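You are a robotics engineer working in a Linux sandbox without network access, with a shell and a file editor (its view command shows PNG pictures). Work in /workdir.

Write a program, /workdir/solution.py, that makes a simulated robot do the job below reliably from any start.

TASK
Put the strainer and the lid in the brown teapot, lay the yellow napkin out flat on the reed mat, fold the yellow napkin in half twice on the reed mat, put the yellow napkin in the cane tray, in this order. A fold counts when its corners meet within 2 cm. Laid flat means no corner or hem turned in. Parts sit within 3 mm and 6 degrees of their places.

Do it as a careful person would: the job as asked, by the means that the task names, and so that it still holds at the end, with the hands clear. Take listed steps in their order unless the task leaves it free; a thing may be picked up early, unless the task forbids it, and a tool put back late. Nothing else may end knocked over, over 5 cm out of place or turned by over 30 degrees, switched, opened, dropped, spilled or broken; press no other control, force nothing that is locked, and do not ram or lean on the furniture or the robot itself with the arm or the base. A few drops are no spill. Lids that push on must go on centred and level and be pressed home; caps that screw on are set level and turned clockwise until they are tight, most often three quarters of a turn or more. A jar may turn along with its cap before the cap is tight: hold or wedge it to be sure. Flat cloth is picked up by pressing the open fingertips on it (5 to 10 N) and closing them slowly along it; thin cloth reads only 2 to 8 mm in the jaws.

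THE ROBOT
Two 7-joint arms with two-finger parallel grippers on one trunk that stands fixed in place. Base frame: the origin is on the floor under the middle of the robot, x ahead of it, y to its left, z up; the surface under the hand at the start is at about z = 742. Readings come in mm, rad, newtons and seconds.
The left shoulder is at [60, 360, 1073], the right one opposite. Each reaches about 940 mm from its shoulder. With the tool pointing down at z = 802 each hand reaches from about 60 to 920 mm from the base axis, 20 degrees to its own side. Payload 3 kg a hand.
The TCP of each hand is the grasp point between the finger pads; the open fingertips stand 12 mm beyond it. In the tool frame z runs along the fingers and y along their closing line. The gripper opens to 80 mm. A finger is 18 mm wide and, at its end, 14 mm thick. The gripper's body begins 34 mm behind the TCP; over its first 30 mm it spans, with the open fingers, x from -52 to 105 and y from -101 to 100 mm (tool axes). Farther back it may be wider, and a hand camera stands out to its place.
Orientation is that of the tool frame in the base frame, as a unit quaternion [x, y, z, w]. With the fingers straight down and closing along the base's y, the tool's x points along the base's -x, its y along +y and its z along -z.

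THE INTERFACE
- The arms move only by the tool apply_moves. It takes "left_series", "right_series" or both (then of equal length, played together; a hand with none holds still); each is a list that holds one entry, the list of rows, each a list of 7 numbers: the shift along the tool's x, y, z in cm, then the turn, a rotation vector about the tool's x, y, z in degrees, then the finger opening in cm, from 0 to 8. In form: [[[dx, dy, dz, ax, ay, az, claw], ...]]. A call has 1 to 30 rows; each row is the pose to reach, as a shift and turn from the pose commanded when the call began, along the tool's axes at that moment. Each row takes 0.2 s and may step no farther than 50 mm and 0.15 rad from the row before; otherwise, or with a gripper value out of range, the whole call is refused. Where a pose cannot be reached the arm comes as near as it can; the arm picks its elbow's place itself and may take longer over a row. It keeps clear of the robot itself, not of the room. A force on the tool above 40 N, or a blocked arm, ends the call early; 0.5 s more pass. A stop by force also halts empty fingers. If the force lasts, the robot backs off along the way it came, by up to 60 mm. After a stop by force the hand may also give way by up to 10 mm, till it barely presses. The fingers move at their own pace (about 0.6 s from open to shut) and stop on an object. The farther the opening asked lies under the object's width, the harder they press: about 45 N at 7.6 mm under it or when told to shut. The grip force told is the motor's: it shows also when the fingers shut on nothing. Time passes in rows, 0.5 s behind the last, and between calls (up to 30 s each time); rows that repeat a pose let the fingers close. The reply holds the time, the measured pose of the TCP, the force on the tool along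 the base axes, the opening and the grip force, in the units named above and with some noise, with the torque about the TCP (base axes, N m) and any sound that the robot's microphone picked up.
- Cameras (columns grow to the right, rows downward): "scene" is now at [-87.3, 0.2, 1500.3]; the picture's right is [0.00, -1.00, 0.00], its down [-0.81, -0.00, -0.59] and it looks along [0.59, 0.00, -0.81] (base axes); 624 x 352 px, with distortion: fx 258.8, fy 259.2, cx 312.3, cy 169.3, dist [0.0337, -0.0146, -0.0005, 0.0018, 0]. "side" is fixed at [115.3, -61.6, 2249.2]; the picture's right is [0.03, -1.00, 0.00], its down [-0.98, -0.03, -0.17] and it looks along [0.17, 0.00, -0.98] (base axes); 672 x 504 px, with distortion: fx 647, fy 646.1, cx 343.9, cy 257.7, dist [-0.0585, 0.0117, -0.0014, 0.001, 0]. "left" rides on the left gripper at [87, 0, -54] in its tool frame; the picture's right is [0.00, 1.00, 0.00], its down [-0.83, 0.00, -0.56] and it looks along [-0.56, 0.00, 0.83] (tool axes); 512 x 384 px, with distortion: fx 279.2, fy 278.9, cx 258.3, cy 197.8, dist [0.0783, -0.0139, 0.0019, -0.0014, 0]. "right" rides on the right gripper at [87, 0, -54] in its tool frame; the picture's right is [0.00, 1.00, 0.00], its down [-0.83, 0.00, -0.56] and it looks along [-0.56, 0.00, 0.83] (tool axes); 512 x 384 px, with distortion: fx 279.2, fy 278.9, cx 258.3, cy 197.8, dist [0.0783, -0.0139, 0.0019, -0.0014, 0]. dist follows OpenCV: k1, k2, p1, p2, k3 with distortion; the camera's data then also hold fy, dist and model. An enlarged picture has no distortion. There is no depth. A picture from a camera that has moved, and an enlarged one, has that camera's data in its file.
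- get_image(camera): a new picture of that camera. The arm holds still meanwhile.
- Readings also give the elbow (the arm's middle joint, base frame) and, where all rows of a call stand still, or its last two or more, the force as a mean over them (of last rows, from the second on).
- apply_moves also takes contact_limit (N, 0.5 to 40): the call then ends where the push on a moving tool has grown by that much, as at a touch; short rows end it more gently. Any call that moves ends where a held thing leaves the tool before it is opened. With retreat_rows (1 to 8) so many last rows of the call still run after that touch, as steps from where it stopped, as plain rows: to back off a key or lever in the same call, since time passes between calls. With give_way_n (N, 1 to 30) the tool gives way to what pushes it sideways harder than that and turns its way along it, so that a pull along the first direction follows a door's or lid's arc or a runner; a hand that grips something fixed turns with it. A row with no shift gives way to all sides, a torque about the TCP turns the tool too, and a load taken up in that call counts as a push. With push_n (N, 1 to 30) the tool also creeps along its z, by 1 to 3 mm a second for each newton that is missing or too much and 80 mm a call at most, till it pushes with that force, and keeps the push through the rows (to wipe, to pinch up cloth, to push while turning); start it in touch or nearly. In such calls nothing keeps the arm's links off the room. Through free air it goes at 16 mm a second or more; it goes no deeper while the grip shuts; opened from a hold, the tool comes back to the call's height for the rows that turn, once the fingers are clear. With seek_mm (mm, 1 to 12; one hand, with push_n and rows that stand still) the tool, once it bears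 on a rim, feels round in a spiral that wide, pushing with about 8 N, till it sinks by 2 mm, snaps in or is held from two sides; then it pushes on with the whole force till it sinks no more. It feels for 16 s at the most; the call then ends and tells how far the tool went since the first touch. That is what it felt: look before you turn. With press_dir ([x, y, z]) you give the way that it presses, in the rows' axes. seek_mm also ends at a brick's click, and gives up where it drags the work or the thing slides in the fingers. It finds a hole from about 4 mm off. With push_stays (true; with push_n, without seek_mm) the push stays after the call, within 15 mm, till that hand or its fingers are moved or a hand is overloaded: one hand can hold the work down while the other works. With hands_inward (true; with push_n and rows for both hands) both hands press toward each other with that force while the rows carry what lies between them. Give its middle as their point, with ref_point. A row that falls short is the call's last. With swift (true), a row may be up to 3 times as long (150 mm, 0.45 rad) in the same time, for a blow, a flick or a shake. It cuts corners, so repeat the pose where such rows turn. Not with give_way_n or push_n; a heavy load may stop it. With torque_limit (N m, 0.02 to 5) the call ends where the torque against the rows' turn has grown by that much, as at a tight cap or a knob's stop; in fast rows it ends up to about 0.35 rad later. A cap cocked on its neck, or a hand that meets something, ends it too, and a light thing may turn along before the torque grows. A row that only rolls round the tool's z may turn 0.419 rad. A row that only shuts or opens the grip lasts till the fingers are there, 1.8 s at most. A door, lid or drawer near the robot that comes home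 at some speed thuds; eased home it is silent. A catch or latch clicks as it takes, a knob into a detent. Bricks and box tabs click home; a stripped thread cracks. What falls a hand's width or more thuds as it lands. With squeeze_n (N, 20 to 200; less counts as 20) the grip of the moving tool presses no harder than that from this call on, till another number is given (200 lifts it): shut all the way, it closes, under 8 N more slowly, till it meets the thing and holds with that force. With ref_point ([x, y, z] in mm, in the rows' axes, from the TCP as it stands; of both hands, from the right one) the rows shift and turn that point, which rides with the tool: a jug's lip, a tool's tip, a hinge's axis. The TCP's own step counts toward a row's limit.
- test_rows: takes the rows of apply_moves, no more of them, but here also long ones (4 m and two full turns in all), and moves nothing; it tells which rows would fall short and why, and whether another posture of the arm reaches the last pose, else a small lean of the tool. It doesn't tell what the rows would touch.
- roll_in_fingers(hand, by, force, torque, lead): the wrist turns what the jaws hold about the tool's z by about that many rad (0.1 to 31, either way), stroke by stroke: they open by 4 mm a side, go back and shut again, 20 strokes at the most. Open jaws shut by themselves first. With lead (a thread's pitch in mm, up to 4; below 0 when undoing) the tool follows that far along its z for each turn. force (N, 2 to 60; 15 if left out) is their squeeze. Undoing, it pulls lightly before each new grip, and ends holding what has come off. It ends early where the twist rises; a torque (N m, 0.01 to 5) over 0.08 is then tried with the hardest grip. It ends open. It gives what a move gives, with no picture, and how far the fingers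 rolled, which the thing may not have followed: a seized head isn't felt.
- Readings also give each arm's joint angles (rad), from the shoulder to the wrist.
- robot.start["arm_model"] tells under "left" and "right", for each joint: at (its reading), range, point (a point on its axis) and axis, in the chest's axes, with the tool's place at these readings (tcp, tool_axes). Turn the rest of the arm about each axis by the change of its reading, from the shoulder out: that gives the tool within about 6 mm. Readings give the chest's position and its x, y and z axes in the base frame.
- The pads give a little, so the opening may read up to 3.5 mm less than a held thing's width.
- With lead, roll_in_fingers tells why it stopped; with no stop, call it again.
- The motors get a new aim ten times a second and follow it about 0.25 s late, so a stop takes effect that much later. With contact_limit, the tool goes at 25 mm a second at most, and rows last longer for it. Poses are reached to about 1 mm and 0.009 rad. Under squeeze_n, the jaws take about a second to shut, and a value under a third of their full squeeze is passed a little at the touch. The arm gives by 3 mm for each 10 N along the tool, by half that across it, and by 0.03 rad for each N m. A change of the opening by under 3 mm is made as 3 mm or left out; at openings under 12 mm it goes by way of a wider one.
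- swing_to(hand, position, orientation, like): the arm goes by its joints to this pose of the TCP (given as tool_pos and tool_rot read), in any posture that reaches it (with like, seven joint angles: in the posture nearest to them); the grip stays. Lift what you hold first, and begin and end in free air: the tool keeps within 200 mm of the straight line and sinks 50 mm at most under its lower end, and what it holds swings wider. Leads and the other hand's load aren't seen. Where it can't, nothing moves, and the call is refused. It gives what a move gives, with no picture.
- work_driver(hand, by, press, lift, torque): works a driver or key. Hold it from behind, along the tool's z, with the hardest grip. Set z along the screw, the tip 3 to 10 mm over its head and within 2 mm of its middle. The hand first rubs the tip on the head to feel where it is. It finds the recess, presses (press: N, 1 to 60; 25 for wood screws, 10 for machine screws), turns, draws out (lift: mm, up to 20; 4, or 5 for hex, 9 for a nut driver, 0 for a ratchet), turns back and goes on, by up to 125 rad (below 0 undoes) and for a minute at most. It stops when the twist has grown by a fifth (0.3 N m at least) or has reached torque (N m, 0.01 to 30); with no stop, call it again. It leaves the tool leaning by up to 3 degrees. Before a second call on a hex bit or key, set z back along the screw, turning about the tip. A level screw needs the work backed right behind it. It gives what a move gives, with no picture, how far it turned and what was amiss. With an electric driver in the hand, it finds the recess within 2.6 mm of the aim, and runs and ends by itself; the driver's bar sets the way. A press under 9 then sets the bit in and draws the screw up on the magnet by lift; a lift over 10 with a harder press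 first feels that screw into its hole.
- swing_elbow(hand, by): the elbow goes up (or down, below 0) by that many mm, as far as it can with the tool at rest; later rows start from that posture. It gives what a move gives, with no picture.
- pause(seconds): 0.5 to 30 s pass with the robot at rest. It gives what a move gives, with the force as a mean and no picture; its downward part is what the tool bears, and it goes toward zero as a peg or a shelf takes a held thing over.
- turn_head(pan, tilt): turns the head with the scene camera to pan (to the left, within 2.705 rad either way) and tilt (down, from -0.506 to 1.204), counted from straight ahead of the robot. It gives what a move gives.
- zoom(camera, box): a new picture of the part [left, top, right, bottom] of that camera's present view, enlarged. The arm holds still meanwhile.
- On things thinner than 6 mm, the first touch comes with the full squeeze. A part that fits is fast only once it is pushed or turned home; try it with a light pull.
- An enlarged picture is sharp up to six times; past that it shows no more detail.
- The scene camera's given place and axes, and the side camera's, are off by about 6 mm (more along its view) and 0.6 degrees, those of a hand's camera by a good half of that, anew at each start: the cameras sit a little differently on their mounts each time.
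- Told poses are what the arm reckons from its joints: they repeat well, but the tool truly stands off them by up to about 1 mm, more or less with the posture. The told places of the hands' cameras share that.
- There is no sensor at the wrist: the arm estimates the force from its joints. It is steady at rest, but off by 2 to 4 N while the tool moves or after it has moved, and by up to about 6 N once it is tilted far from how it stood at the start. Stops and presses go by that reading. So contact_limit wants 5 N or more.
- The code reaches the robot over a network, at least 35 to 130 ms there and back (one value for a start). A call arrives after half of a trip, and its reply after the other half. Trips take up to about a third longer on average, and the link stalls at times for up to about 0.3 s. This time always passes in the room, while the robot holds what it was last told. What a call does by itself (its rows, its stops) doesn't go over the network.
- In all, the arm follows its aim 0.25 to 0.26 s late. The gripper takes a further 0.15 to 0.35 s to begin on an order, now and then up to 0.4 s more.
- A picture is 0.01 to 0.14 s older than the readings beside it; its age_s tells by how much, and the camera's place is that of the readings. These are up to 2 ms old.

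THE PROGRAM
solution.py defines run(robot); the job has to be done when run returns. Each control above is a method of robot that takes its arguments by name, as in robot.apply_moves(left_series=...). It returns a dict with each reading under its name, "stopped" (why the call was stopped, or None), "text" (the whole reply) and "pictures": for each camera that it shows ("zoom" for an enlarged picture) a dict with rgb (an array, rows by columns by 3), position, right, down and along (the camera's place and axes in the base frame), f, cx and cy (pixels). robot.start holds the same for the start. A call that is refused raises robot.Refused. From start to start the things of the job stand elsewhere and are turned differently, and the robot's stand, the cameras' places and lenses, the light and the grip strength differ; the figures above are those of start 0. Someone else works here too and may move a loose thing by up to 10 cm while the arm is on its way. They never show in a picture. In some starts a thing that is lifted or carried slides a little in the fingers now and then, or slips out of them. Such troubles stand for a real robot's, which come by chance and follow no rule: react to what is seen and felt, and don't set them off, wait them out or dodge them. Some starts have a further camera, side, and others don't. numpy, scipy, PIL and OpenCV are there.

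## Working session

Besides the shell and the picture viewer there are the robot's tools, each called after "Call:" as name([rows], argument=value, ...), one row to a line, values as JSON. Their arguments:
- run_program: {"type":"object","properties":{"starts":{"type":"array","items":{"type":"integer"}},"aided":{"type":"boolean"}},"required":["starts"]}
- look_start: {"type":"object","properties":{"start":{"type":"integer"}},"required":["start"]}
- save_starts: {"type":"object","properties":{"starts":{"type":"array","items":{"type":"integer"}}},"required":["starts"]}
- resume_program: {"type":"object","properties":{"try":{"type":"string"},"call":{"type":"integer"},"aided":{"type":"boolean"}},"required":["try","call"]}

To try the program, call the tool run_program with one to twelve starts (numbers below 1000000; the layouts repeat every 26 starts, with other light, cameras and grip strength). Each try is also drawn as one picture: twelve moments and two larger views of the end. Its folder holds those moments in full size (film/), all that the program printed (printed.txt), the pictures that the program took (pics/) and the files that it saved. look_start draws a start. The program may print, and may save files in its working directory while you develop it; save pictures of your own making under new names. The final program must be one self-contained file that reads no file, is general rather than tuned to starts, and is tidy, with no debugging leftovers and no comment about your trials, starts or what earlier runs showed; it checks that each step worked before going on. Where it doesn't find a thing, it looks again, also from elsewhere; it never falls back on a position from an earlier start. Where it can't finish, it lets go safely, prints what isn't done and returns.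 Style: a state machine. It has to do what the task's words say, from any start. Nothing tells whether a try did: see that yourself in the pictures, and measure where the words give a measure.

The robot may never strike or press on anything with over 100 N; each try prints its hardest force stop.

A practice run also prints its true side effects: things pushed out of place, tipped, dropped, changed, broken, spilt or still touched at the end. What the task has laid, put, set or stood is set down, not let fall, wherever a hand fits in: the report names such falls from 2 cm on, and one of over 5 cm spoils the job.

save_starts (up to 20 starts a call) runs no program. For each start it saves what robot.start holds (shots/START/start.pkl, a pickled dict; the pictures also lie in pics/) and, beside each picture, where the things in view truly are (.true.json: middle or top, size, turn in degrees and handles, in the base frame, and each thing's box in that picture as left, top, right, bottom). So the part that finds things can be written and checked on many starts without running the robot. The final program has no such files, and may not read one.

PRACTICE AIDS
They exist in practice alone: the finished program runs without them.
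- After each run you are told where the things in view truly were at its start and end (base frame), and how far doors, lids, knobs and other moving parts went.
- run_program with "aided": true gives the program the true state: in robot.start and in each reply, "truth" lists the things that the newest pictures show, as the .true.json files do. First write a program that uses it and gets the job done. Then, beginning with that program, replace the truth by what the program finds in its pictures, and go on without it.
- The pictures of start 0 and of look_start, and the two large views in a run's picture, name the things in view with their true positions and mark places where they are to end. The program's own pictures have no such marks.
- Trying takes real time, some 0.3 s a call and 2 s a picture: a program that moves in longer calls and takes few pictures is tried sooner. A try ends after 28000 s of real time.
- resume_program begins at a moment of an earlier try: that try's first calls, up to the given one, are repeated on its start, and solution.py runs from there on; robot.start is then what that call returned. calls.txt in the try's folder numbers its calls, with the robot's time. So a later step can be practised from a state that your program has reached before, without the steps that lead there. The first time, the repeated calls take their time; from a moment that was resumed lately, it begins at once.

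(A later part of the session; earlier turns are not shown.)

```bash
cd /workdir; cat dev/p_cloth.py
```

```text
# ---------------------------------------------------------------- laying the napkin out

CLOTH = 1.5               # mm that one layer stands over the surface
PINCH = 44.0              # opening from which the fingers gather one layer
# Where and how a hand stands on the cloth; out points to the corner that it gathers, if any.
Grip = namedtuple("Grip", "spot yaw tilt claw out", defaults=(PINCH, np.zeros(2)))
# An end of a stretch of edge to hang the napkin by: a "corner", a "tip" or a point of a "hem".
End = namedtuple("End", "point kind")


class ClothWork:
    """What the hands do with cloth."""

    def see_napkin(self):
        for place in self.table.places(self.napkin_at):
            for _ in range(3):
                hand = self.eyes.go_over(at(place, MAT_Z))
                napkin = self.table.napkin_in(self.eyes.close_up(hand, at(place, MAT_Z), 250), hand, place, 280)
                if not napkin.found:
                    break
                place = self.napkin_at = napkin.middle
                if napkin.whole:
                    return napkin
        raise Stuck("the napkin was not found")

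    def work_place(self):
        """The part of the mat that both hands reach best."""
        return np.clip([560.0, 0.0], self.table.mat - (50, 0), self.table.mat + 50)

    def tilt_to_reach(self, hand, spot, yaw, wanted=0):
        tilts = sorted(range(-40, 21, 2), key=lambda tilt: abs(tilt - wanted))
        return max(tilts, key=lambda tilt: min(self.arms.spare(hand, at(spot, 755), tool(yaw, tilt)), 0))

    def touch(self, grip, above=0.0):
        """The TCP with the fingertips that far above one layer of cloth."""
        return at(grip.spot, self.table.floor(grip.spot) + CLOTH + fingertip_drop(tool(grip.yaw, grip.tilt), 0) + above)

    def approach(self, grips):
        """The ways from free air down to just above the cloth."""
        gap = grips["left"].spot - grips["right"].spot if len(grips) == 2 else np.zeros(2)
        apart = at(unit(gap), 0) * np.clip(340 - np.linalg.norm(gap), 0, 200) / 2
        ways = {}
        for hand, grip in grips.items():
            rotation, high = tool(grip.yaw, grip.tilt), self.touch(grip, 135) + SIDE[hand] * apart
            ways[hand] = [To(high, self.arms.leaned(hand, high, rotation), grip.claw),
                          To(self.touch(grip, 28), rotation), To(self.touch(grip, 4), step=12)]
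        return ways

    def possible(self, ways):
        """True if the ways keep clear of the teapot and the arms can go them."""
        return all(self.table.misses_pot(p, r) for poses in self.arms.trace(ways).values() for p, r, _ in poses) \
            and self.arms.clear(ways)

    def press(self, grips):
        """Presses the fingertips lightly on the cloth and tells at what heights they bear."""
        self.arms.move({h: [To(self.touch(grip, -2), step=3)] for h, grip in grips.items()})
        return {h: self.arms.pose(h)[0][2] for h in grips}

    def lift(self, ways, **options):
        """Slack cloth can feel as if it had left the fingers, so a stopped first lift is taken up again."""
        return self.arms.move(ways, **options) or self.arms.move(ways, **options)

    def pinch(self, grips):
        """Gathers the top layer at the grips and lifts it a little. True if every hand has cloth."""
        arms = self.arms
        if not arms.move(self.approach(grips)):
            return False
        z = self.press(grips)
        arms.move({h: [To(at(g.spot, z[h] - 1.1), claw=0.0), To(at(g.spot - g.out * g.claw / 2, z[h] - 1.1), step=12)]
                   for h, g in grips.items()})
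        arms.move({h: [To()] for h in grips})
        self.lift({h: [To(at(arms.aim[h][0], z[h] + 40), step=14)] for h in grips})
        return all(arms.opening(h) > 0.8 for h in grips)

    def put_down(self, hands):
        """Lowers whatever cloth the hands have and lets it go."""
        arms = self.arms
        hands = [h for h in hands if arms.claw[h] == 0]
        if hands:
            spots = {h: arms.aim[h][0][:2] for h in hands}
            arms.move({h: [To(at(p, self.table.floor(p) + 26 + 14 * self.table.in_tray(p, 30)), step=35)] for h, p in spots.items()})
            arms.move({h: [To(claw=PINCH), To()] for h in hands})
            self.napkin_at = np.mean(list(spots.values()), 0)

    def slide(self, spots, by, step):
        """Slides the napkin under the two hands, which press on it at these spots."""
        ways = {}
        for hand, spot in zip(HANDS, sorted(spots, key=lambda p: -p[1])):
            ends = []
            for p in (spot, spot + by):
                rotation = self.arms.leaned(hand, at(p, 755), tool(-90 * SIDE[hand]))
                ends.append((at(p, self.table.floor(p) + CLOTH + fingertip_drop(rotation, 14)), rotation))
            (start, first), (end, last) = ends
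            high = start + 120 * UP + (0, 50 * SIDE[hand], 0)
            ways[hand] = [To(high, self.arms.leaned(hand, high, first), 14.0), To(start + 28 * UP, first),
                          To(start + 4 * UP, step=12), To(start - 1.3 * UP, step=3),
                          To(end - 1.3 * UP, last, step=step), To(end + 30 * UP, step=15)]
        if not (self.possible(ways) and self.arms.move(ways)):
            return False
        self.napkin_at = self.napkin_at + by
        return True


class SpreadStates(ClothWork):
    """The napkin is hung by one point or by a stretch of its edge and drawn out onto the mat."""

    def spread(self):
        self.count("spreading the napkin", 28)
        self.undo("lay the napkin out flat")
        self.napkin = napkin = self.see_napkin()
        if napkin.area > 0.84 * NAPKIN ** 2 and self.cures.sum() == 0:
            return self.smooth
        self.cures[:] = 0
        self.stalls = 0 if napkin.area > self.widest + 2500 else self.stalls + 1
        self.widest = max(self.widest, napkin.area)
        if self.held and self.stalls < 4 or napkin.area > 0.45 * NAPKIN ** 2 and self.stalls == 0:
            for _, first, second in sorted(self.stretches(napkin), key=lambda found: -found[0])[:7]:
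                for grips, ways, ends in self.lay_plans(napkin, first, second):
                    if self.possible({h: way + ways[h] for h, way in self.approach(grips).items()}):
                        self.plan = grips, ways, ends
                        return self.lay
        self.stalls, self.widest = 0, 0.0
        return self.drag

    def drag(self):
        """Hangs the napkin by one corner and draws it out lengthwise, so that further corners show."""
        arms, napkin, table = self.arms, self.napkin, self.table
        corners = [c for c in napkin.corners if c.checked > 0.04 and not self.was_held(c.tip)]
        tips = sorted(napkin.edge[napkin.tips()], key=lambda p: -dist(p, napkin.middle) + self.chance.normal(0, 12))
        spots = [(c.tip, c.inward) for c in sorted(corners, key=lambda c: -c.checked)] + [(p, napkin.inward(p)) for p in tips]
        for tip, inward in spots:
            spot = tip + 28 * inward
            hand = HANDS[int(arms.spare("left", at(spot, 755), tool(0)) < -30)]
            start = np.array([min(self.work_place()[0], 600), max(table.mat[1] - 150, -230 if hand == "left" else -500)])
            path = [at(start + (0, y), z) for y, z in ((0, 1140), (110, 1070), (260, 900), (370, 790), (430, 761))]
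            yaw, last = min(((heading(inward) + 90 + k, k) for k in (0, 180)), key=lambda y: max(
                abs(arms.roll(hand, spot, y[0])), abs(arms.roll(hand, path[0], y[1])), abs(arms.roll(hand, path[-1], y[1]))))
            grip = Grip(spot, yaw, self.tilt_to_reach(hand, spot, yaw))
            if not table.misses_pot(self.touch(grip), tool(yaw, grip.tilt)):
                continue
            aside = self.eyes.parked(other(hand), max((spot, path[0], path[-1]), key=lambda p: -SIDE[hand] * p[1]))
            arms.travel({hand: self.approach({hand: grip})[hand][0], other(hand): aside})
            way = [To(p, arms.leaned(hand, p, tool(y))) for p, y in zip([at(spot, 980)] + path, [yaw] + 5 * [last])]
            laid = self.pinch({hand: grip}) and arms.move({hand: way[:2]}, rest=2) and arms.move({hand: way[2:]})
            self.put_down([hand])
            if laid:
                self.napkin_at, self.held = start + (0, 240), [start + (0, 440)]
            return self.spread
        raise Stuck("the napkin lies where no hand can take it")

    def was_held(self, point):
        return any(dist(point, held) < 60 for held in self.held)

    def stretches(self, napkin):
        """Stretches of edge to hang the napkin by, with the cloth to their left, as (merit, end, end)."""
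        edge, count, hems = napkin.edge, len(napkin.edge), napkin.hems()
        corners = [c for c in napkin.corners if c.checked > 0.045]
        ends = [End(c.tip, "corner") for c in corners]
        ends += [End(p, "tip") for p in edge[napkin.tips()] if all(dist(p, c.tip) > 30 for c in corners)]
        pairs = [(a, b) for a in ends for b in ends if 185 < dist(a.point, b.point) < 335]
        for corner in corners:
            for leg, order in zip(corner.legs, (1, -1)):
                if len(leg) > 140:
                    pairs.append((End(corner.tip, "corner"), End(leg[np.clip(len(leg) - 30, 130, 235)], "hem"))[::order])
        for a, b in pairs:
            length, off = dist(a.point, b.point), (edge - a.point) @ across(unit(b.point - a.point))
            i, j = (np.linalg.norm(edge - end.point, axis=1).argmin() for end in (a, b))
            between = (i + np.arange((j - i) % count)) % count
            if off[between].min() < -28 or off.max() < 70 or len(between) > 1.5 * length:
                continue
            held = sum(self.was_held(end.point) for end in (a, b))
            merit = 170 * hems[between].mean() + sum({"corner": 55, "hem": 35, "tip": 0}[end.kind] for end in (a, b))
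            merit += -0.45 * abs(length - 285) + off.min().clip(-60) + 0.1 * off.max() + (0, 10, -200)[held]
            yield merit + self.chance.normal(0, 1 + 18 * self.stalls), a, b

    def lay_plans(self, napkin, first, second):
        """The ways to take this stretch with both hands and lay it, the handiest first."""
        direction = unit(second.point - first.point)
        inward, spots = across(direction), []
        for end, toward in ((first, direction), (second, -direction)):
            spots.append((end.point + {"corner": 21 * (toward + inward), "hem": 16 * inward,
                                       "tip": 24 * napkin.inward(end.point)}[end.kind], end.kind, -unit(toward + inward)))
        options = []
        for left, right in (spots, spots[::-1]):
            angle = 90 + wrap(heading(left[0] - right[0]) - 90)
            far = np.sign(inward @ along(angle - 90))
            for wanted in (0, 14) if dist(left[0], right[0]) > 200 else (14, 20):
                grips = {}
                for hand, (spot, kind, out) in zip(HANDS, (left, right)):
                    yaw = angle - 90 - SIDE[hand] * (90 + 45 * far * (kind != "hem"))
                    grips[hand] = Grip(spot, yaw, self.tilt_to_reach(hand, spot, yaw, wanted), PINCH, out * (kind == "corner"))
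                if abs(angle - 90) < 112:
                    options.append((abs(angle - 90) + wanted, grips, far, wanted))
        for _, grips, far, wanted in sorted(options, key=lambda option: option[0]):
            yield (grips, *self.lay_ways(grips, far, wanted))

    def lay_ways(self, grips, far, tilt):
        """From the grips up to the hang and down onto the mat; far tells on which side the cloth trails."""
        left, right = (grips[h].spot - grips[h].out * PINCH / 2 for h in HANDS)
        angle, span, place = 90 + wrap(heading(left - right) - 90), dist(left, right), self.work_place()
        depth = 35.0 if any(g.out.any() for g in grips.values()) else 18.0
        hang, x_end = MAT_Z + NAPKIN - depth, place[0] - far * (NAPKIN / 2 - depth)
        x_start = np.clip(place[0] + 220 * far, 310, 810)
        turns = np.linspace([*(left + right) / 2, MAT_Z + 160, angle], [x_start, place[1], MAT_Z + 345, 90], 5)
        stops = [(v[:3], v[3], 49.0) for v in turns] + [(np.array([x, place[1], z]), 90, step) for x, z, step in (
            (x_start, hang + 22, 20), (x_start - 90 * far, hang - 40, 38), (x_end + 110 * far, MAT_Z + 90, 38),
            (x_end + 40 * far, MAT_Z + 30, 38))]
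        ways, ends = {}, {}
        for hand, grip in grips.items():
            yaw, spot = grip.yaw - angle + 90, np.array([x_end, place[1] + SIDE[hand] * span / 2])
            ends[hand] = end = Grip(spot, yaw, self.tilt_to_reach(hand, spot, yaw, tilt), PINCH, turn(UP, 90 - angle)[:2, :2] @ grip.out)
            points = [(middle + SIDE[hand] * at(along(a), 0) * span / 2, a, step) for middle, a, step in stops]
            ways[hand] = [To(p, self.arms.leaned(hand, p, tool(a - 90 + yaw, tilt)), step=step) for p, a, step in points]
            ways[hand].append(To(self.touch(end, 3), tool(yaw, end.tilt), step=15))
        return ways, ends

    def lay(self):
        arms, (grips, ways, ends) = self.arms, self.plan
        self.held = [grip.spot for grip in grips.values()]
        if not (self.pinch(grips) and arms.move(ways)):
            self.put_down(HANDS)
            return self.spread
        z = self.press(ends)
        arms.move({h: [To(at(g.spot, z[h] - (0.8 if g.out.any() else -3)), claw=PINCH + 8),
                       To(at(g.spot + g.out * (PINCH / 2 + 4), z[h] - (0.8 if g.out.any() else -3)), step=9)] for h, g in ends.items()})
        self.napkin_at, self.held = self.work_place(), [g.spot + 30 * g.out for g in ends.values()]
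        return self.spread

    def smooth(self):
        """Works on the worst corner until the napkin lies flat with all four corners out."""
        self.count("smoothing the napkin", 32)
        napkin, table = self.napkin, self.table
        quad = napkin.quad()
        self.quad = quad = np.roll(quad, -int(np.argmin(quad.sum(1))), 0)  # near right, far right, far left, near left
        self.flaws = napkin.flaws(quad)
        if napkin.area < 0.8 * NAPKIN ** 2:
            return self.spread
        worst = int(self.flaws.argmax())
        if self.flaws[worst] > 8 + self.tries["smoothing the napkin"] / 4:
            self.cures[worst] += 1
            first, second = (self.comb, self.iron) if self.flaws[worst] > 25 else (self.iron, self.comb)
            return (first, second, first, second, self.lay_again)[min(self.cures[worst], 5) - 1]
        if not table.on_mat(quad, -4).all() or dist(napkin.middle, self.work_place()) > 70:
            self.draw(self.work_place() - napkin.middle)
            return self.look_at_smoothing
        self.done("lay the napkin out flat")
        return self.fold_once

    def look_at_smoothing(self):
        self.napkin = self.see_napkin()
        return self.smooth

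    def lay_again(self):
        """Has the napkin hung by the corners that lie well."""
        self.held, self.stalls, self.widest = [self.quad[self.flaws.argmax()]] * 2, 0, 0.0
        return self.spread

    def draw(self, by):
        """Slides the napkin by its leading end."""
        lead = self.quad[[1, 2] if by[0] > 0 else [0, 3]]
        back = self.quad.mean(0) - lead.mean(0)
        return self.slide([p + 45 * unit(q - p) + 60 * unit(back) for p, q in (lead, lead[::-1])], by, 12)

    def comb(self):
        """Slides the flawed end past the mat's edge and draws it back, which opens what is tucked under."""
        worst = int(self.flaws.argmax())
        sign = 1.0 if worst in (1, 2) else -1.0
        lead = self.quad[[1, 2] if sign > 0 else [0, 3]]
        by = np.array([self.table.mat[0] + sign * (MAT_HALF + 30 + 1.2 * min(self.flaws[worst], 40)) - self.quad[worst][0], 0.0])
        back = unit(self.quad.mean(0) - lead.mean(0))
        if self.slide([p + 35 * unit(q - p) + 120 * back for p, q in (lead, lead[::-1])], by, 25):
            self.quad = self.quad + by
            self.arms.travel({h: To(self.arms.raised(h, SAFE_HEIGHT)) for h in HANDS})
            self.draw(self.work_place() - self.quad.mean(0))
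        return self.look_at_smoothing

    def iron(self):
        """One hand holds the napkin down while the other strokes the worst corner outward."""
        arms, napkin, worst = self.arms, self.napkin, int(self.flaws.argmax())
        corner = self.quad[worst]
        gap = dist(corner, napkin.nearest(corner))
        direction = unit(corner - napkin.middle)
        start, end = corner - direction * min(2 * gap + 55, 130), corner + 22 * direction
        hand = HANDS[worst < 2]
        anchor, angle = start - 175 * direction, heading(direction)
        grips = {hand: Grip(start, angle + 180, min(self.tilt_to_reach(hand, p, angle + 180) for p in (start, end)), 14.0),
                 other(hand): Grip(anchor, angle, self.tilt_to_reach(other(hand), anchor, angle))}
        ways = self.approach(grips)
        finish = {hand: [To(self.touch(grips[hand]._replace(spot=end)))], other(hand): []}
        if self.possible({h: ways[h] + finish[h] for h in HANDS}) and arms.move(ways):
            z = self.press(grips)[hand] + 0.3
            arms.move({hand: [To(at(start, z + 1)), To(at(start, z)), To(at(end, z), step=14), To(at(end, z + 25))]})
        return self.look_at_smoothing
```

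```bash
cd /workdir; cat dev/p_fold.py dev/p_job.py dev/d_trace.py; cat tools/common.py tools/fake.py
```

```text
# ---------------------------------------------------------------- folding and stowing the napkin

# While the hanging halves are laid: mm drawn along, and the height over that at which their ends touch.
DRAW_OUT = ((0, 25), (40, 12), (130, -6), (190, -28), (235, -62))
DRAW_LENGTH = 275.0
# The two hands in a line through the middle, this far apart, with the fingers tilted toward each other.
Pair = namedtuple("Pair", "middle angle span tilt")


class FoldStates(ClothWork):
    """Each fold is pinched up along its crease, so that the halves hang together, and drawn out flat."""

    def pair_stop(self, pair, z, claw=None, step=35.0):
        """A stop for both hands with the fingertips at that height."""
        stops = {}
        for hand in HANDS:
            spot = pair.middle + SIDE[hand] * along(pair.angle) * pair.span / 2
            rotation = self.arms.leaned(hand, at(spot, z + FINGERTIP), tool(pair.angle + 90 + 90 * SIDE[hand], pair.tilt))
            stops[hand] = To(at(spot, z + fingertip_drop(rotation, 0)), rotation, claw, step)
        return stops

    @staticmethod
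    def joined(stops):
        return {hand: [stop[hand] for stop in stops] for hand in HANDS}

    def fold_stops(self, pair, claw, angle, sign, place):
        """The stops down to the crease, those from there to where it is laid, and those away from it."""
        drop = NAPKIN / 2 - claw / 2 + 2
        direction = -sign * across(along(angle))
        end = pair._replace(middle=place + direction * (drop - NAPKIN / 4), angle=angle)
        start = end.middle - DRAW_LENGTH * direction
        down = [self.pair_stop(pair._replace(span=340), MAT_Z + 125, claw, 45), self.pair_stop(pair, MAT_Z + 36),
                self.pair_stop(pair, MAT_Z + 6, step=14)]
        turns = np.linspace([*pair.middle, pair.angle], [*start, angle], 7)
        over = [self.pair_stop(pair._replace(middle=v[:2], angle=v[2]), MAT_Z + drop + 25, step=30) for v in turns]
        over += [self.pair_stop(end._replace(middle=start + s * direction), MAT_Z + drop + z) for s, z in DRAW_OUT]
        over += [self.pair_stop(end._replace(middle=end.middle - 13 * direction), MAT_Z + 25), self.pair_stop(end, MAT_Z + 8, step=12)]
        away = [self.pair_stop(end, MAT_Z + 8, 24.0)] * 2 + [self.pair_stop(end, MAT_Z + 70, step=20)]
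        return down, over, away, direction

    def awkwardness(self, stops):
        """How near the stops come to the limits of the arms or to the teapot."""
        cost = 0.0
        for stop in stops:
            for hand, (position, rotation, *_) in stop.items():
                spare = self.arms.spare(hand, position, rotation)
                cost += max(40 - spare, 0) + 0.4 * max(spare - 290, 0) + 200 * (1 - abs(rotation[2, 2]))
                cost += 5 * max(165 - dist(position[:2], self.table.pot), 0)
        return cost / len(stops)

    def places_on_mat(self, half):
        """Middles at which a thing that reaches this far along x and y lies well within the mat."""
        room = np.minimum(MAT_HALF - 14 - np.asarray(half), 70)
        return [self.table.mat + room * (x, y) for x in (-1, 0, 1) for y in (-0.3, 0.4, 1)]

    def fold(self, options, claw, forces, thickness):
        """Folds by the first of the options that the arms can do. True once the fold is laid."""
        arms = self.arms
        for pair, angle, sign, place in options:
            down, over, away, direction = self.fold_stops(pair, claw, angle, sign, place)
            if self.possible(self.joined(down + over + away)):
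                break
        else:
            raise Stuck("the arms cannot reach to fold the napkin")
        if not arms.move(self.joined(down)) or self.has_moved():
            return False
        for force in forces:
            closing = [To(claw=c) for c in np.linspace(claw, 0, int(claw / 6) + 1)[1:]]
            arms.move({h: 5 * [To()] + closing + 2 * [To()] for h in HANDS}, push_n=force,
                      press_dir=(arms.aim["left"][1].T @ -UP).tolist())
            self.lift(self.joined([self.pair_stop(pair, MAT_Z + 5, 0.0, 3)] * 2 + [self.pair_stop(pair, MAT_Z + 25, step=8)]), rest=2)
            if all(arms.opening(h) > thickness for h in HANDS):
                break
            arms.move(self.joined([self.pair_stop(pair, MAT_Z + 1, step=8)] + [self.pair_stop(pair, MAT_Z + 1, min(claw + 10, 80))] * 3
                                  + [self.pair_stop(pair, MAT_Z + 14, step=6), self.pair_stop(pair, MAT_Z + 14, claw),
                                     self.pair_stop(pair, MAT_Z + 6, step=6)]))
        else:
            return False
        if not arms.move(self.joined(over)):
            self.put_down(HANDS)
            return False
        arms.move(self.joined(away))
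        self.napkin_at, self.crease_side = place, direction
        return True

    def has_moved(self):
        """True if the hand camera, just over the napkin, sees its edge elsewhere than the last look did."""
        napkin, view = self.napkin, self.eyes.view("right")
        inward = across((np.roll(napkin.edge, -8, 0) - np.roll(napkin.edge, 8, 0)).T).T / 16
        wrong, judged = 0, 0
        for depth in (9, -9):
            uv = view.pixels(np.c_[napkin.edge + depth * inward, np.full(len(inward), MAT_Z + 2)])
            uv = uv[((uv > 1) & (uv < view.size - 2)).all(1)].astype(int)
            yellow = (tint(view.rgb[uv[:, 1], uv[:, 0]]) - self.table.white["right"])[:, 1]
            cloth, mat = yellow > 0.5, np.abs(yellow - 0.1) < 0.17
            wrong, judged = wrong + (mat if depth > 0 else cloth).sum(), judged + (cloth | mat).sum()
        return wrong > 0.12 * judged

    def fold_once(self):
        """The first crease is laid slantwise, so that the arms have room side by side at the second."""
        self.count("folding the napkin", 10)
        quad = self.quad
        left, right = quad[2:].mean(0), quad[:2].mean(0)
        pair = Pair((left + right) / 2, heading(left - right), dist(left, right) - 46, 0)
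        options = [(pair, angle, sign, place) for angle in (35, 145) for sign in (1, -1) for place in self.places_on_mat((162, 144))]
        options.sort(key=lambda o: self.awkwardness(self.fold_stops(o[0], PINCH, *o[1:])[1][4:])
                     + self.awkwardness([self.pair_stop(Pair(o[3], (o[1] + 90) % 180, 106, 18), MAT_Z)]))
        self.folds = 1
        return self.check_fold if self.fold(options[:12], PINCH, (5, 8), 1.0) else self.look_at_smoothing

    def fold_again(self):
        self.count("folding the napkin", 10)
        middle, short, _ = self.napkin.box()
        angle = heading(short) % 180
        options = [(Pair(middle, angle, np.linalg.norm(short) - 40, tilt), laid, sign, place) for tilt in (18, 26)
                   for laid in (90, angle) for sign in (1, -1) for place in self.places_on_mat((80, 80))]
        options.sort(key=lambda o: self.awkwardness(self.fold_stops(o[0], 70.0, *o[1:])[1][4:]) + 30 * (o[1] != 90))
        self.folds += self.fold(options[:6] + [o for o in options[6:] if o[0].tilt > 18][:10], 70.0, (14, 19), 2.3)
        return self.check_fold

    def lies_folded(self, napkin):
        """True if the outline is the rectangle that the folds so far should leave."""
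        _, short, long = napkin.box()
        size = np.linalg.norm([short, long], axis=1)
        return bool((np.abs(size - (NAPKIN / 2, NAPKIN / self.folds)) < 19).all()) and napkin.area > 0.85 * size.prod()

    def check_fold(self):
        self.napkin = self.see_napkin()
        if not self.lies_folded(self.napkin):
            return self.start_over
        if self.folds == 1:
            return self.fold_again
        self.done("fold the napkin in half twice")
        return self.stow

    def start_over(self):
        self.count("folding the napkin afresh", 3)
        self.held, self.stalls, self.widest = [], 0, 0.0
        self.cures[:] = 0
        self.tries["smoothing the napkin"] = 0
        return self.spread

    def stow(self):
        """Takes the packet by its last crease and draws it out into the free end of the tray."""
        self.count("stowing the napkin", 6)
        arms, table, hand = self.arms, self.table, "right"
        middle, *sides = self.napkin.box()
        side = max(sides, key=lambda s: abs(unit(s) @ self.crease_side))
        outward = unit(side) * np.sign(side @ self.crease_side)
        crease = middle + outward * (np.linalg.norm(side) / 2 - 18)
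        table.find_tray()
        lengthwise = along(table.tray_yaw) * np.sign(along(table.tray_yaw) @ (table.pot - table.tray))
        direction = along(table.tray_yaw - 90)
        end = table.tray - 45 * lengthwise + 48 * direction
        yaw = min((heading(outward) + 90, heading(outward) - 90), key=lambda y: abs(arms.roll(hand, crease, y)))
        last = table.tray_yaw + (0 if wrap(yaw - heading(outward)) > 0 or lengthwise[0] > 0 else 180)
        rotation = arms.leaned(hand, at(crease, 760), tool(yaw))
        arms.travel({hand: To(at(crease, SAFE_HEIGHT), rotation, 60.0), "left": self.eyes.parked("left", crease)})
        arms.move({hand: [To(at(crease, MAT_Z + 55))]})
        if self.has_moved():
            return self.check_fold
        arms.move({hand: [To(at(crease, MAT_Z + 19), step=12), To(claw=0.0), To()]})
        self.lift({hand: [To(at(crease - 10 * outward, MAT_Z + 45), step=12)]}, rest=1)
        hang = MAT_Z + NAPKIN / 2 + 50
        way = [To(at(crease - 70 * outward, hang), step=30), To(at(end - 170 * direction, hang), tool(last), step=35)]
        way += [To(at(end - s * direction, z), step=step) for s, z, step in (
            (130, hang - 45, 30), (60, MAT_Z + 85, 30), (8, MAT_Z + 36, 30), (0, MAT_Z + 24, 8))]
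        if arms.opening(hand) < 2.3 or not arms.move({hand: way}):
            self.put_down([hand])
            return self.check_fold
        arms.move({hand: [To(claw=24.0), To(), To(at(end, MAT_Z + 30), step=8), To(at(end + 25 * direction, MAT_Z + 32), step=10),
                          To(at(end + 25 * direction, SAFE_HEIGHT), step=25)]})
        self.napkin_at = end - 48 * direction
        return self.check_stowed

    def check_stowed(self):
        napkin = self.see_napkin()
        if not (self.lies_folded(napkin) and self.table.in_tray(napkin.edge, 3).all()):
            return self.start_over
        self.done("put the napkin in the tray")
        return None


# ---------------------------------------------------------------- the job

class Job(TeapotStates, SpreadStates, FoldStates):
    """Each state is a method that does one step and returns the next state, or None at the end."""

    STEPS = ("put the strainer in the teapot", "put the lid on the teapot", "lay the napkin out flat",
             "fold the napkin in half twice", "put the napkin in the tray")

    def __init__(self, robot):
        self.arms = Arms(robot)
        self.eyes = Eyes(self.arms)
        self.table = Table(self.arms, self.eyes)
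        self.chance = np.random.default_rng(0)
        self.tries, self.steps_done = Counter(), 0
        self.part, self.spot, self.foot, self.hand, self.clutter = STRAINER, None, None, None, {}
        self.napkin, self.napkin_at, self.plan = None, None, None
        self.held, self.stalls, self.widest = [], 0, 0.0
        self.quad, self.flaws, self.cures = None, None, np.zeros(4, int)
        self.folds, self.crease_side = 0, None

    def count(self, what, limit):
        self.tries[what] += 1
        if self.tries[what] > limit:
            raise Stuck(f"{what} did not work")

    def done(self, step):
        self.steps_done = self.STEPS.index(step) + 1

    def undo(self, step):
        self.steps_done = self.STEPS.index(step)

    def survey(self):
        self.table.find_mat()
        self.table.find_tray()
        return self.find_part

    def withdraw(self):
        """Sets down what a hand may still have and takes both hands away."""
        for hand in HANDS:
            if self.arms.claw[hand] == 0:
                if self.arms.opening(hand) > 0.8:
                    self.arms.move({hand: [To(at(self.arms.aim[hand][0], MAT_Z + 20), step=5)]}, contact_limit=5)
                self.arms.move({hand: [To(claw=80.0), To()]})
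        self.arms.travel({hand: self.eyes.parked(hand, (0, 0)) for hand in HANDS})

    def work(self):
        state = self.survey
        try:
            while state:
                state = state()
        except (Stuck, self.arms.robot.Refused) as trouble:
            print(f"Stopped: {trouble}.")
        self.withdraw()
        left = self.STEPS[self.steps_done:]
        print("Not done: " + "; ".join(left) + "." if left else "All steps are done.")


def run(robot):
    Job(robot).work()


# ======== development only
import os, time, pickle, re, json, traceback
np.set_printoptions(precision=1, suppress=True, linewidth=200)
T0=time.time(); LOG=open('log.txt','a'); START=int((re.findall(r'start(\d+)',os.getcwd()) or [0])[-1])
TRUTH={}; NCALL=[0]; NOW=[0.]; STATE=['']; JOB=[None]; HOOK={}
def log(*a): print(f'[{NCALL[0]} {NOW[0]:.0f}s {time.time()-T0:.0f}]',*a,file=LOG,flush=True)
def note_truth(r):
    for t in r.get('truth',[]): TRUTH[t['name']]=t
def cloth():
    n=TRUTH.get('yellow napkin')
    if not n: return ''
    C=np.array(n['own_corners']); D=np.linalg.norm(C[:,None]-C,axis=-1)
    return f"open {n['lies_open']} near {np.sort(D,1)[:,1].max():.0f} all {D.max():.0f} {C.astype(int).tolist()}"
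def parts(): return [(k[-6:],TRUTH[k]['centre'],TRUTH[k]['tilt']) for k in ('teapot strainer','brown teapot lid','brown teapot') if k in TRUTH]
def hands(): 
    a=JOB[0].arms; return ' '.join(f"{h[0].upper()}{a.pose(h)[0]} F{a.force(h)} o{a.opening(h)} g{a.grip(h)}" for h in HANDS)
class Spy:
    def __init__(s,robot): s.r=robot; s.start=robot.start; s.Refused=robot.Refused; note_truth(robot.start)
    def __getattr__(s,name):
        def f(**a):
            NCALL[0]+=1
            try: r=getattr(s.r,name)(**a)
            except s.Refused as e: log('   REFUSED',name,str(e)[:200]); raise
            note_truth(r); NOW[0]=r.get('t',NOW[0])
            if name=='swing_to': log('   SWING',a['hand'],'like' in a)
            if r.get('stopped'): log('   STOP',r['stopped'][:90],[r.get(h+'_opening') for h in HANDS])
            if name in('apply_moves','test_rows') and ('short' in r['text'] or 'sound' in r['text']): log('   TEXT' if name!='test_rows' else '   TEST',[l[:170] for l in r['text'].split('\n') if 'short' in l or 'sound' in l])
            if name=='apply_moves' and ('push_n' in a or 'contact_limit' in a): log('   moved',{k:v for k,v in a.items() if k in('push_n','contact_limit')},*[f"{h[0].upper()}{np.array(r[h+'_tool_pos'])} F{np.array(r[h+'_ft_force'])} o{r[h+'_opening']}" for h in HANDS if h+'_series' in a])
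            return r
        return f
def wrap_method(cls,name,after):
    old=getattr(cls,name)
    def new(self,*a,**k):
        r=old(self,*a,**k); after(self,r,*a,**k); return r
    new.__name__=name; setattr(cls,name,new)
def keep(tag,view,**more):
    t=JOB[0].table
    pickle.dump(dict(view=view.__dict__,truth=dict(TRUTH),state=STATE[0],mat=t.mat,tray=t.tray,tray_yaw=t.tray_yaw,white=t.white,**more),open(f'v{NCALL[0]:04d}_{STATE[0]}_{tag}.pkl','wb'))
LAST=[None]
def _seen(s,r,cam,*a): LAST[0]=(r,cam); (STATE[0] in('survey','find_part','pick_part','seat_part','check_seat','fold_once','fold_again','stow') and keep(cam,r))
wrap_method(Eyes,'view',_seen); wrap_method(Eyes,'close_up',_seen)
def _napkin(s,o):
    keep('napkin',LAST[0][0],hand=LAST[0][1],c=o.middle,did=HOOK.get('did',''),held=s.held); b=o.box()
    log('NAPKIN after',HOOK.get('did',''),'area',round(o.area/841),'box',np.linalg.norm(b[1:],axis=1),'flaws',o.flaws(np.roll(o.quad(),-int(np.argmin(o.quad().sum(1))),0)) if o.area>6e4 else '',cloth())
wrap_method(ClothWork,'see_napkin',_napkin)
wrap_method(ClothWork,'pinch',lambda s,r,g: log('   pinch',r,[(x.spot,round(x.yaw),x.tilt,int(x.out.any())) for x in g.values()],[s.arms.opening(h) for h in g]))
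wrap_method(ClothWork,'press',lambda s,r,g: log('   press',[(round(float(r[h]-s.touch(g[h])[2]),1),float(s.arms.force(h)[2])) for h in g]))
wrap_method(ClothWork,'slide',lambda s,r,sp,by,st: log('   slide',r,np.array(sp).round().tolist(),by))
wrap_method(ClothWork,'lift',lambda s,r,w,**k: log('   lift',r,[(s.arms.opening(h),s.arms.grip(h)) for h in w],cloth() if STATE[0][:4] in('fold','stow') else ''))
wrap_method(FoldStates,'has_moved',lambda s,r: log('   has_moved',r,cloth()))
wrap_method(FoldStates,'fold',lambda s,r,*a: log('   fold',r,s.napkin_at,s.crease_side))
wrap_method(TeapotStates,'see_part',lambda s,r,*a: log('   see',r,parts()[int(s.part is LID):][:1]))
wrap_method(Table,'pot_in',lambda s,r,*a: log('   pot',r,parts()))
wrap_method(Table,'find_mat',lambda s,r: log('   mat',s.mat,TRUTH.get('reed mat',{}).get('top'),s.eyes.errors['left'],s.eyes.errors['right']))
wrap_method(Table,'find_tray',lambda s,r: log('   tray',s.tray,s.tray_yaw,TRUTH.get('cane tray',{}).get('centre')))
MEMO=('chance','tries','steps_done','spot','foot','hand','clutter','napkin_at','held','stalls','widest','quad','flaws','cures','folds','crease_side')
def memo(j): return dict(job={k:getattr(j,k) for k in MEMO},lid=j.part is LID,table={k:getattr(j.table,k) for k in('mat','tray','pot','tray_yaw','white')},eyes=dict(errors=j.eyes.errors,mount=j.eyes.mount,lens={h:v.__dict__ for h,v in j.eyes.lens.items()}),start={k:j.arms.robot.start[k] for k in('arm_model','chest position','pictures')},claw=j.arms.claw,aim=j.arms.aim,truth=dict(TRUTH))
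def drive(j,state,limit):
    JOB[0]=j
    try:
        while state and NOW[0]<limit:
            STATE[0]=n=state.__name__
            if n in('spread','look_at_smoothing','check_fold','find_part','check_stowed'): pickle.dump(memo(j),open(f'memo{NCALL[0]:04d}_{n}.pkl','wb'))
            if n in('drag','lay','comb','iron','fold_once','fold_again','stow'): HOOK['did']=n+(str(int(j.flaws.argmax())) if n in('comb','iron') else '')
            log('STATE',n,*(parts() if n in('check_seat','part_slipped') or n=='spread' and 'did' not in HOOK else []))
            state=state()
    except Stuck as e: log('STUCK',e); print('Stuck',e)
    except Exception: log('CRASH',traceback.format_exc()); print(traceback.format_exc())
    j.withdraw(); log('END',j.steps_done,cloth()); print('steps',j.steps_done,'t',NOW[0])
def revive(robot,path):
    m=pickle.load(open(path,'rb')); r=robot.pause(seconds=0.5); robot.start={**r,**m['start']}; TRUTH.update(m['truth']); j=Job(robot)
    for k,v in m['job'].items(): setattr(j,k,v)
    for k,v in m['table'].items(): setattr(j.table,k,v)
    j.part=LID if m['lid'] else STRAINER; j.eyes.errors=m['eyes']['errors']; j.eyes.mount=m['eyes']['mount']; j.arms.claw=m['claw']; j.arms.aim=m['aim']; JOB[0]=j; return j
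def run(robot):
    j=Job(Spy(robot)); drive(j,j.survey,LIMIT)
import sys, glob, pickle, numpy as np, cv2, re
def load(*parts):
    ns={}; exec(compile(''.join(open(f'/workdir/dev/{p}.py').read() for p in parts),'parts','exec'),ns); return ns
def mkview(ns,d):
    v=ns['View'].__new__(ns['View']); v.__dict__.update(d); return v
def sheet(ims,cols,out='/tmp/m.png',w=None):
    if w: ims=[cv2.resize(i,(w,int(w*i.shape[0]/i.shape[1])),interpolation=cv2.INTER_AREA) for i in ims]
    H=max(i.shape[0] for i in ims); W=max(i.shape[1] for i in ims); o=[]
    for i in ims:
        if i.ndim==2: i=np.dstack([i]*3)
        c=np.zeros((H,W,3),np.uint8); c[:i.shape[0],:i.shape[1]]=i; o.append(c)
    while len(o)%cols: o.append(o[0]*0)
    cv2.imwrite(out,np.vstack([np.hstack(o[k:k+cols]) for k in range(0,len(o),cols)]))
np.set_printoptions(precision=2, suppress=True, linewidth=200)
# a kinematic stand-in for the robot: catches coding slips before a real run
import sys,pickle,glob,json,os,numpy as np
from scipy.spatial.transform import Rotation
class Refused(Exception): pass
class Fake:
    Refused=Refused
    def __init__(s,start,looks):
        s.start=pickle.load(open(f'/workdir/shots/{start}/start.pkl','rb')); T={}
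        for f in glob.glob(f'/workdir/shots/{start}/pics/*.true.json'):
            d=json.load(open(f))
            for t in (d if isinstance(d,list) else d.get('things',d)): T[t['name']]=t
        s.start['truth']=list(T.values()); s.r={k:v for k,v in s.start.items() if k!='pictures'}; s.looks=looks; s.k=0
    def out(s,**k): return {**s.r,'stopped':None,'text':'',**k}
    def apply_moves(s,left_series=None,right_series=None,**o):
        for h,ser in (('left',left_series),('right',right_series)):
            if not ser: continue
            rows=np.array(ser[0]); assert len(rows)<=30; prev=np.zeros(7)
            for r in rows:
                assert np.linalg.norm(r[:3]-prev[:3])<=5.0*(3 if o.get('swift') else 1),('step',r,prev); assert 0<=r[6]<=8
                assert (Rotation.from_rotvec(prev[3:6],degrees=True).inv()*Rotation.from_rotvec(r[3:6],degrees=True)).magnitude()<=0.15*(3 if o.get('swift') else 1),('turn',r,prev); prev=r
            R=Rotation.from_quat(s.r[h+'_tool_rot']); s.r[h+'_tool_pos']=(np.array(s.r[h+'_tool_pos'])+R.apply(r[:3]*10)).tolist()
            s.r[h+'_tool_rot']=(R*Rotation.from_rotvec(r[3:6],degrees=True)).as_quat().tolist(); s.r[h+'_opening']=max(r[6]*10,2.0)
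        s.r['t']=s.r['t']+0.2*len(rows)+0.6
        return s.out()
    def test_rows(s,**k): return {'text':'ok'}
    def swing_to(s,**k): return s.out()
    def pause(s,seconds): return s.out()
    def get_image(s,camera): return s.out(pictures=s.start['pictures'])
    def zoom(s,camera,box):
        if camera!='scene': s.k+=1
        v=pickle.load(open(s.looks[s.k%len(s.looks)],'rb'))['view']
        return s.out(pictures={'zoom':dict(rgb=v['rgb'],position=v['position'],right=v['axes'][0],down=v['axes'][1],along=v['axes'][2],f=v['focal'][0],cx=v['centre'][0],cy=v['centre'][1])})
if __name__=='__main__':
    st=int(sys.argv[1]); looks=sorted(glob.glob(sys.argv[2])); os.makedirs(f'/tmp/fake_start{st}',exist_ok=True); os.chdir(f'/tmp/fake_start{st}'); open('log.txt','w')
    ns={}; exec(compile(open('/workdir/solution.py').read(),'solution.py','exec'),ns); ns['run'](Fake(st,looks))
```

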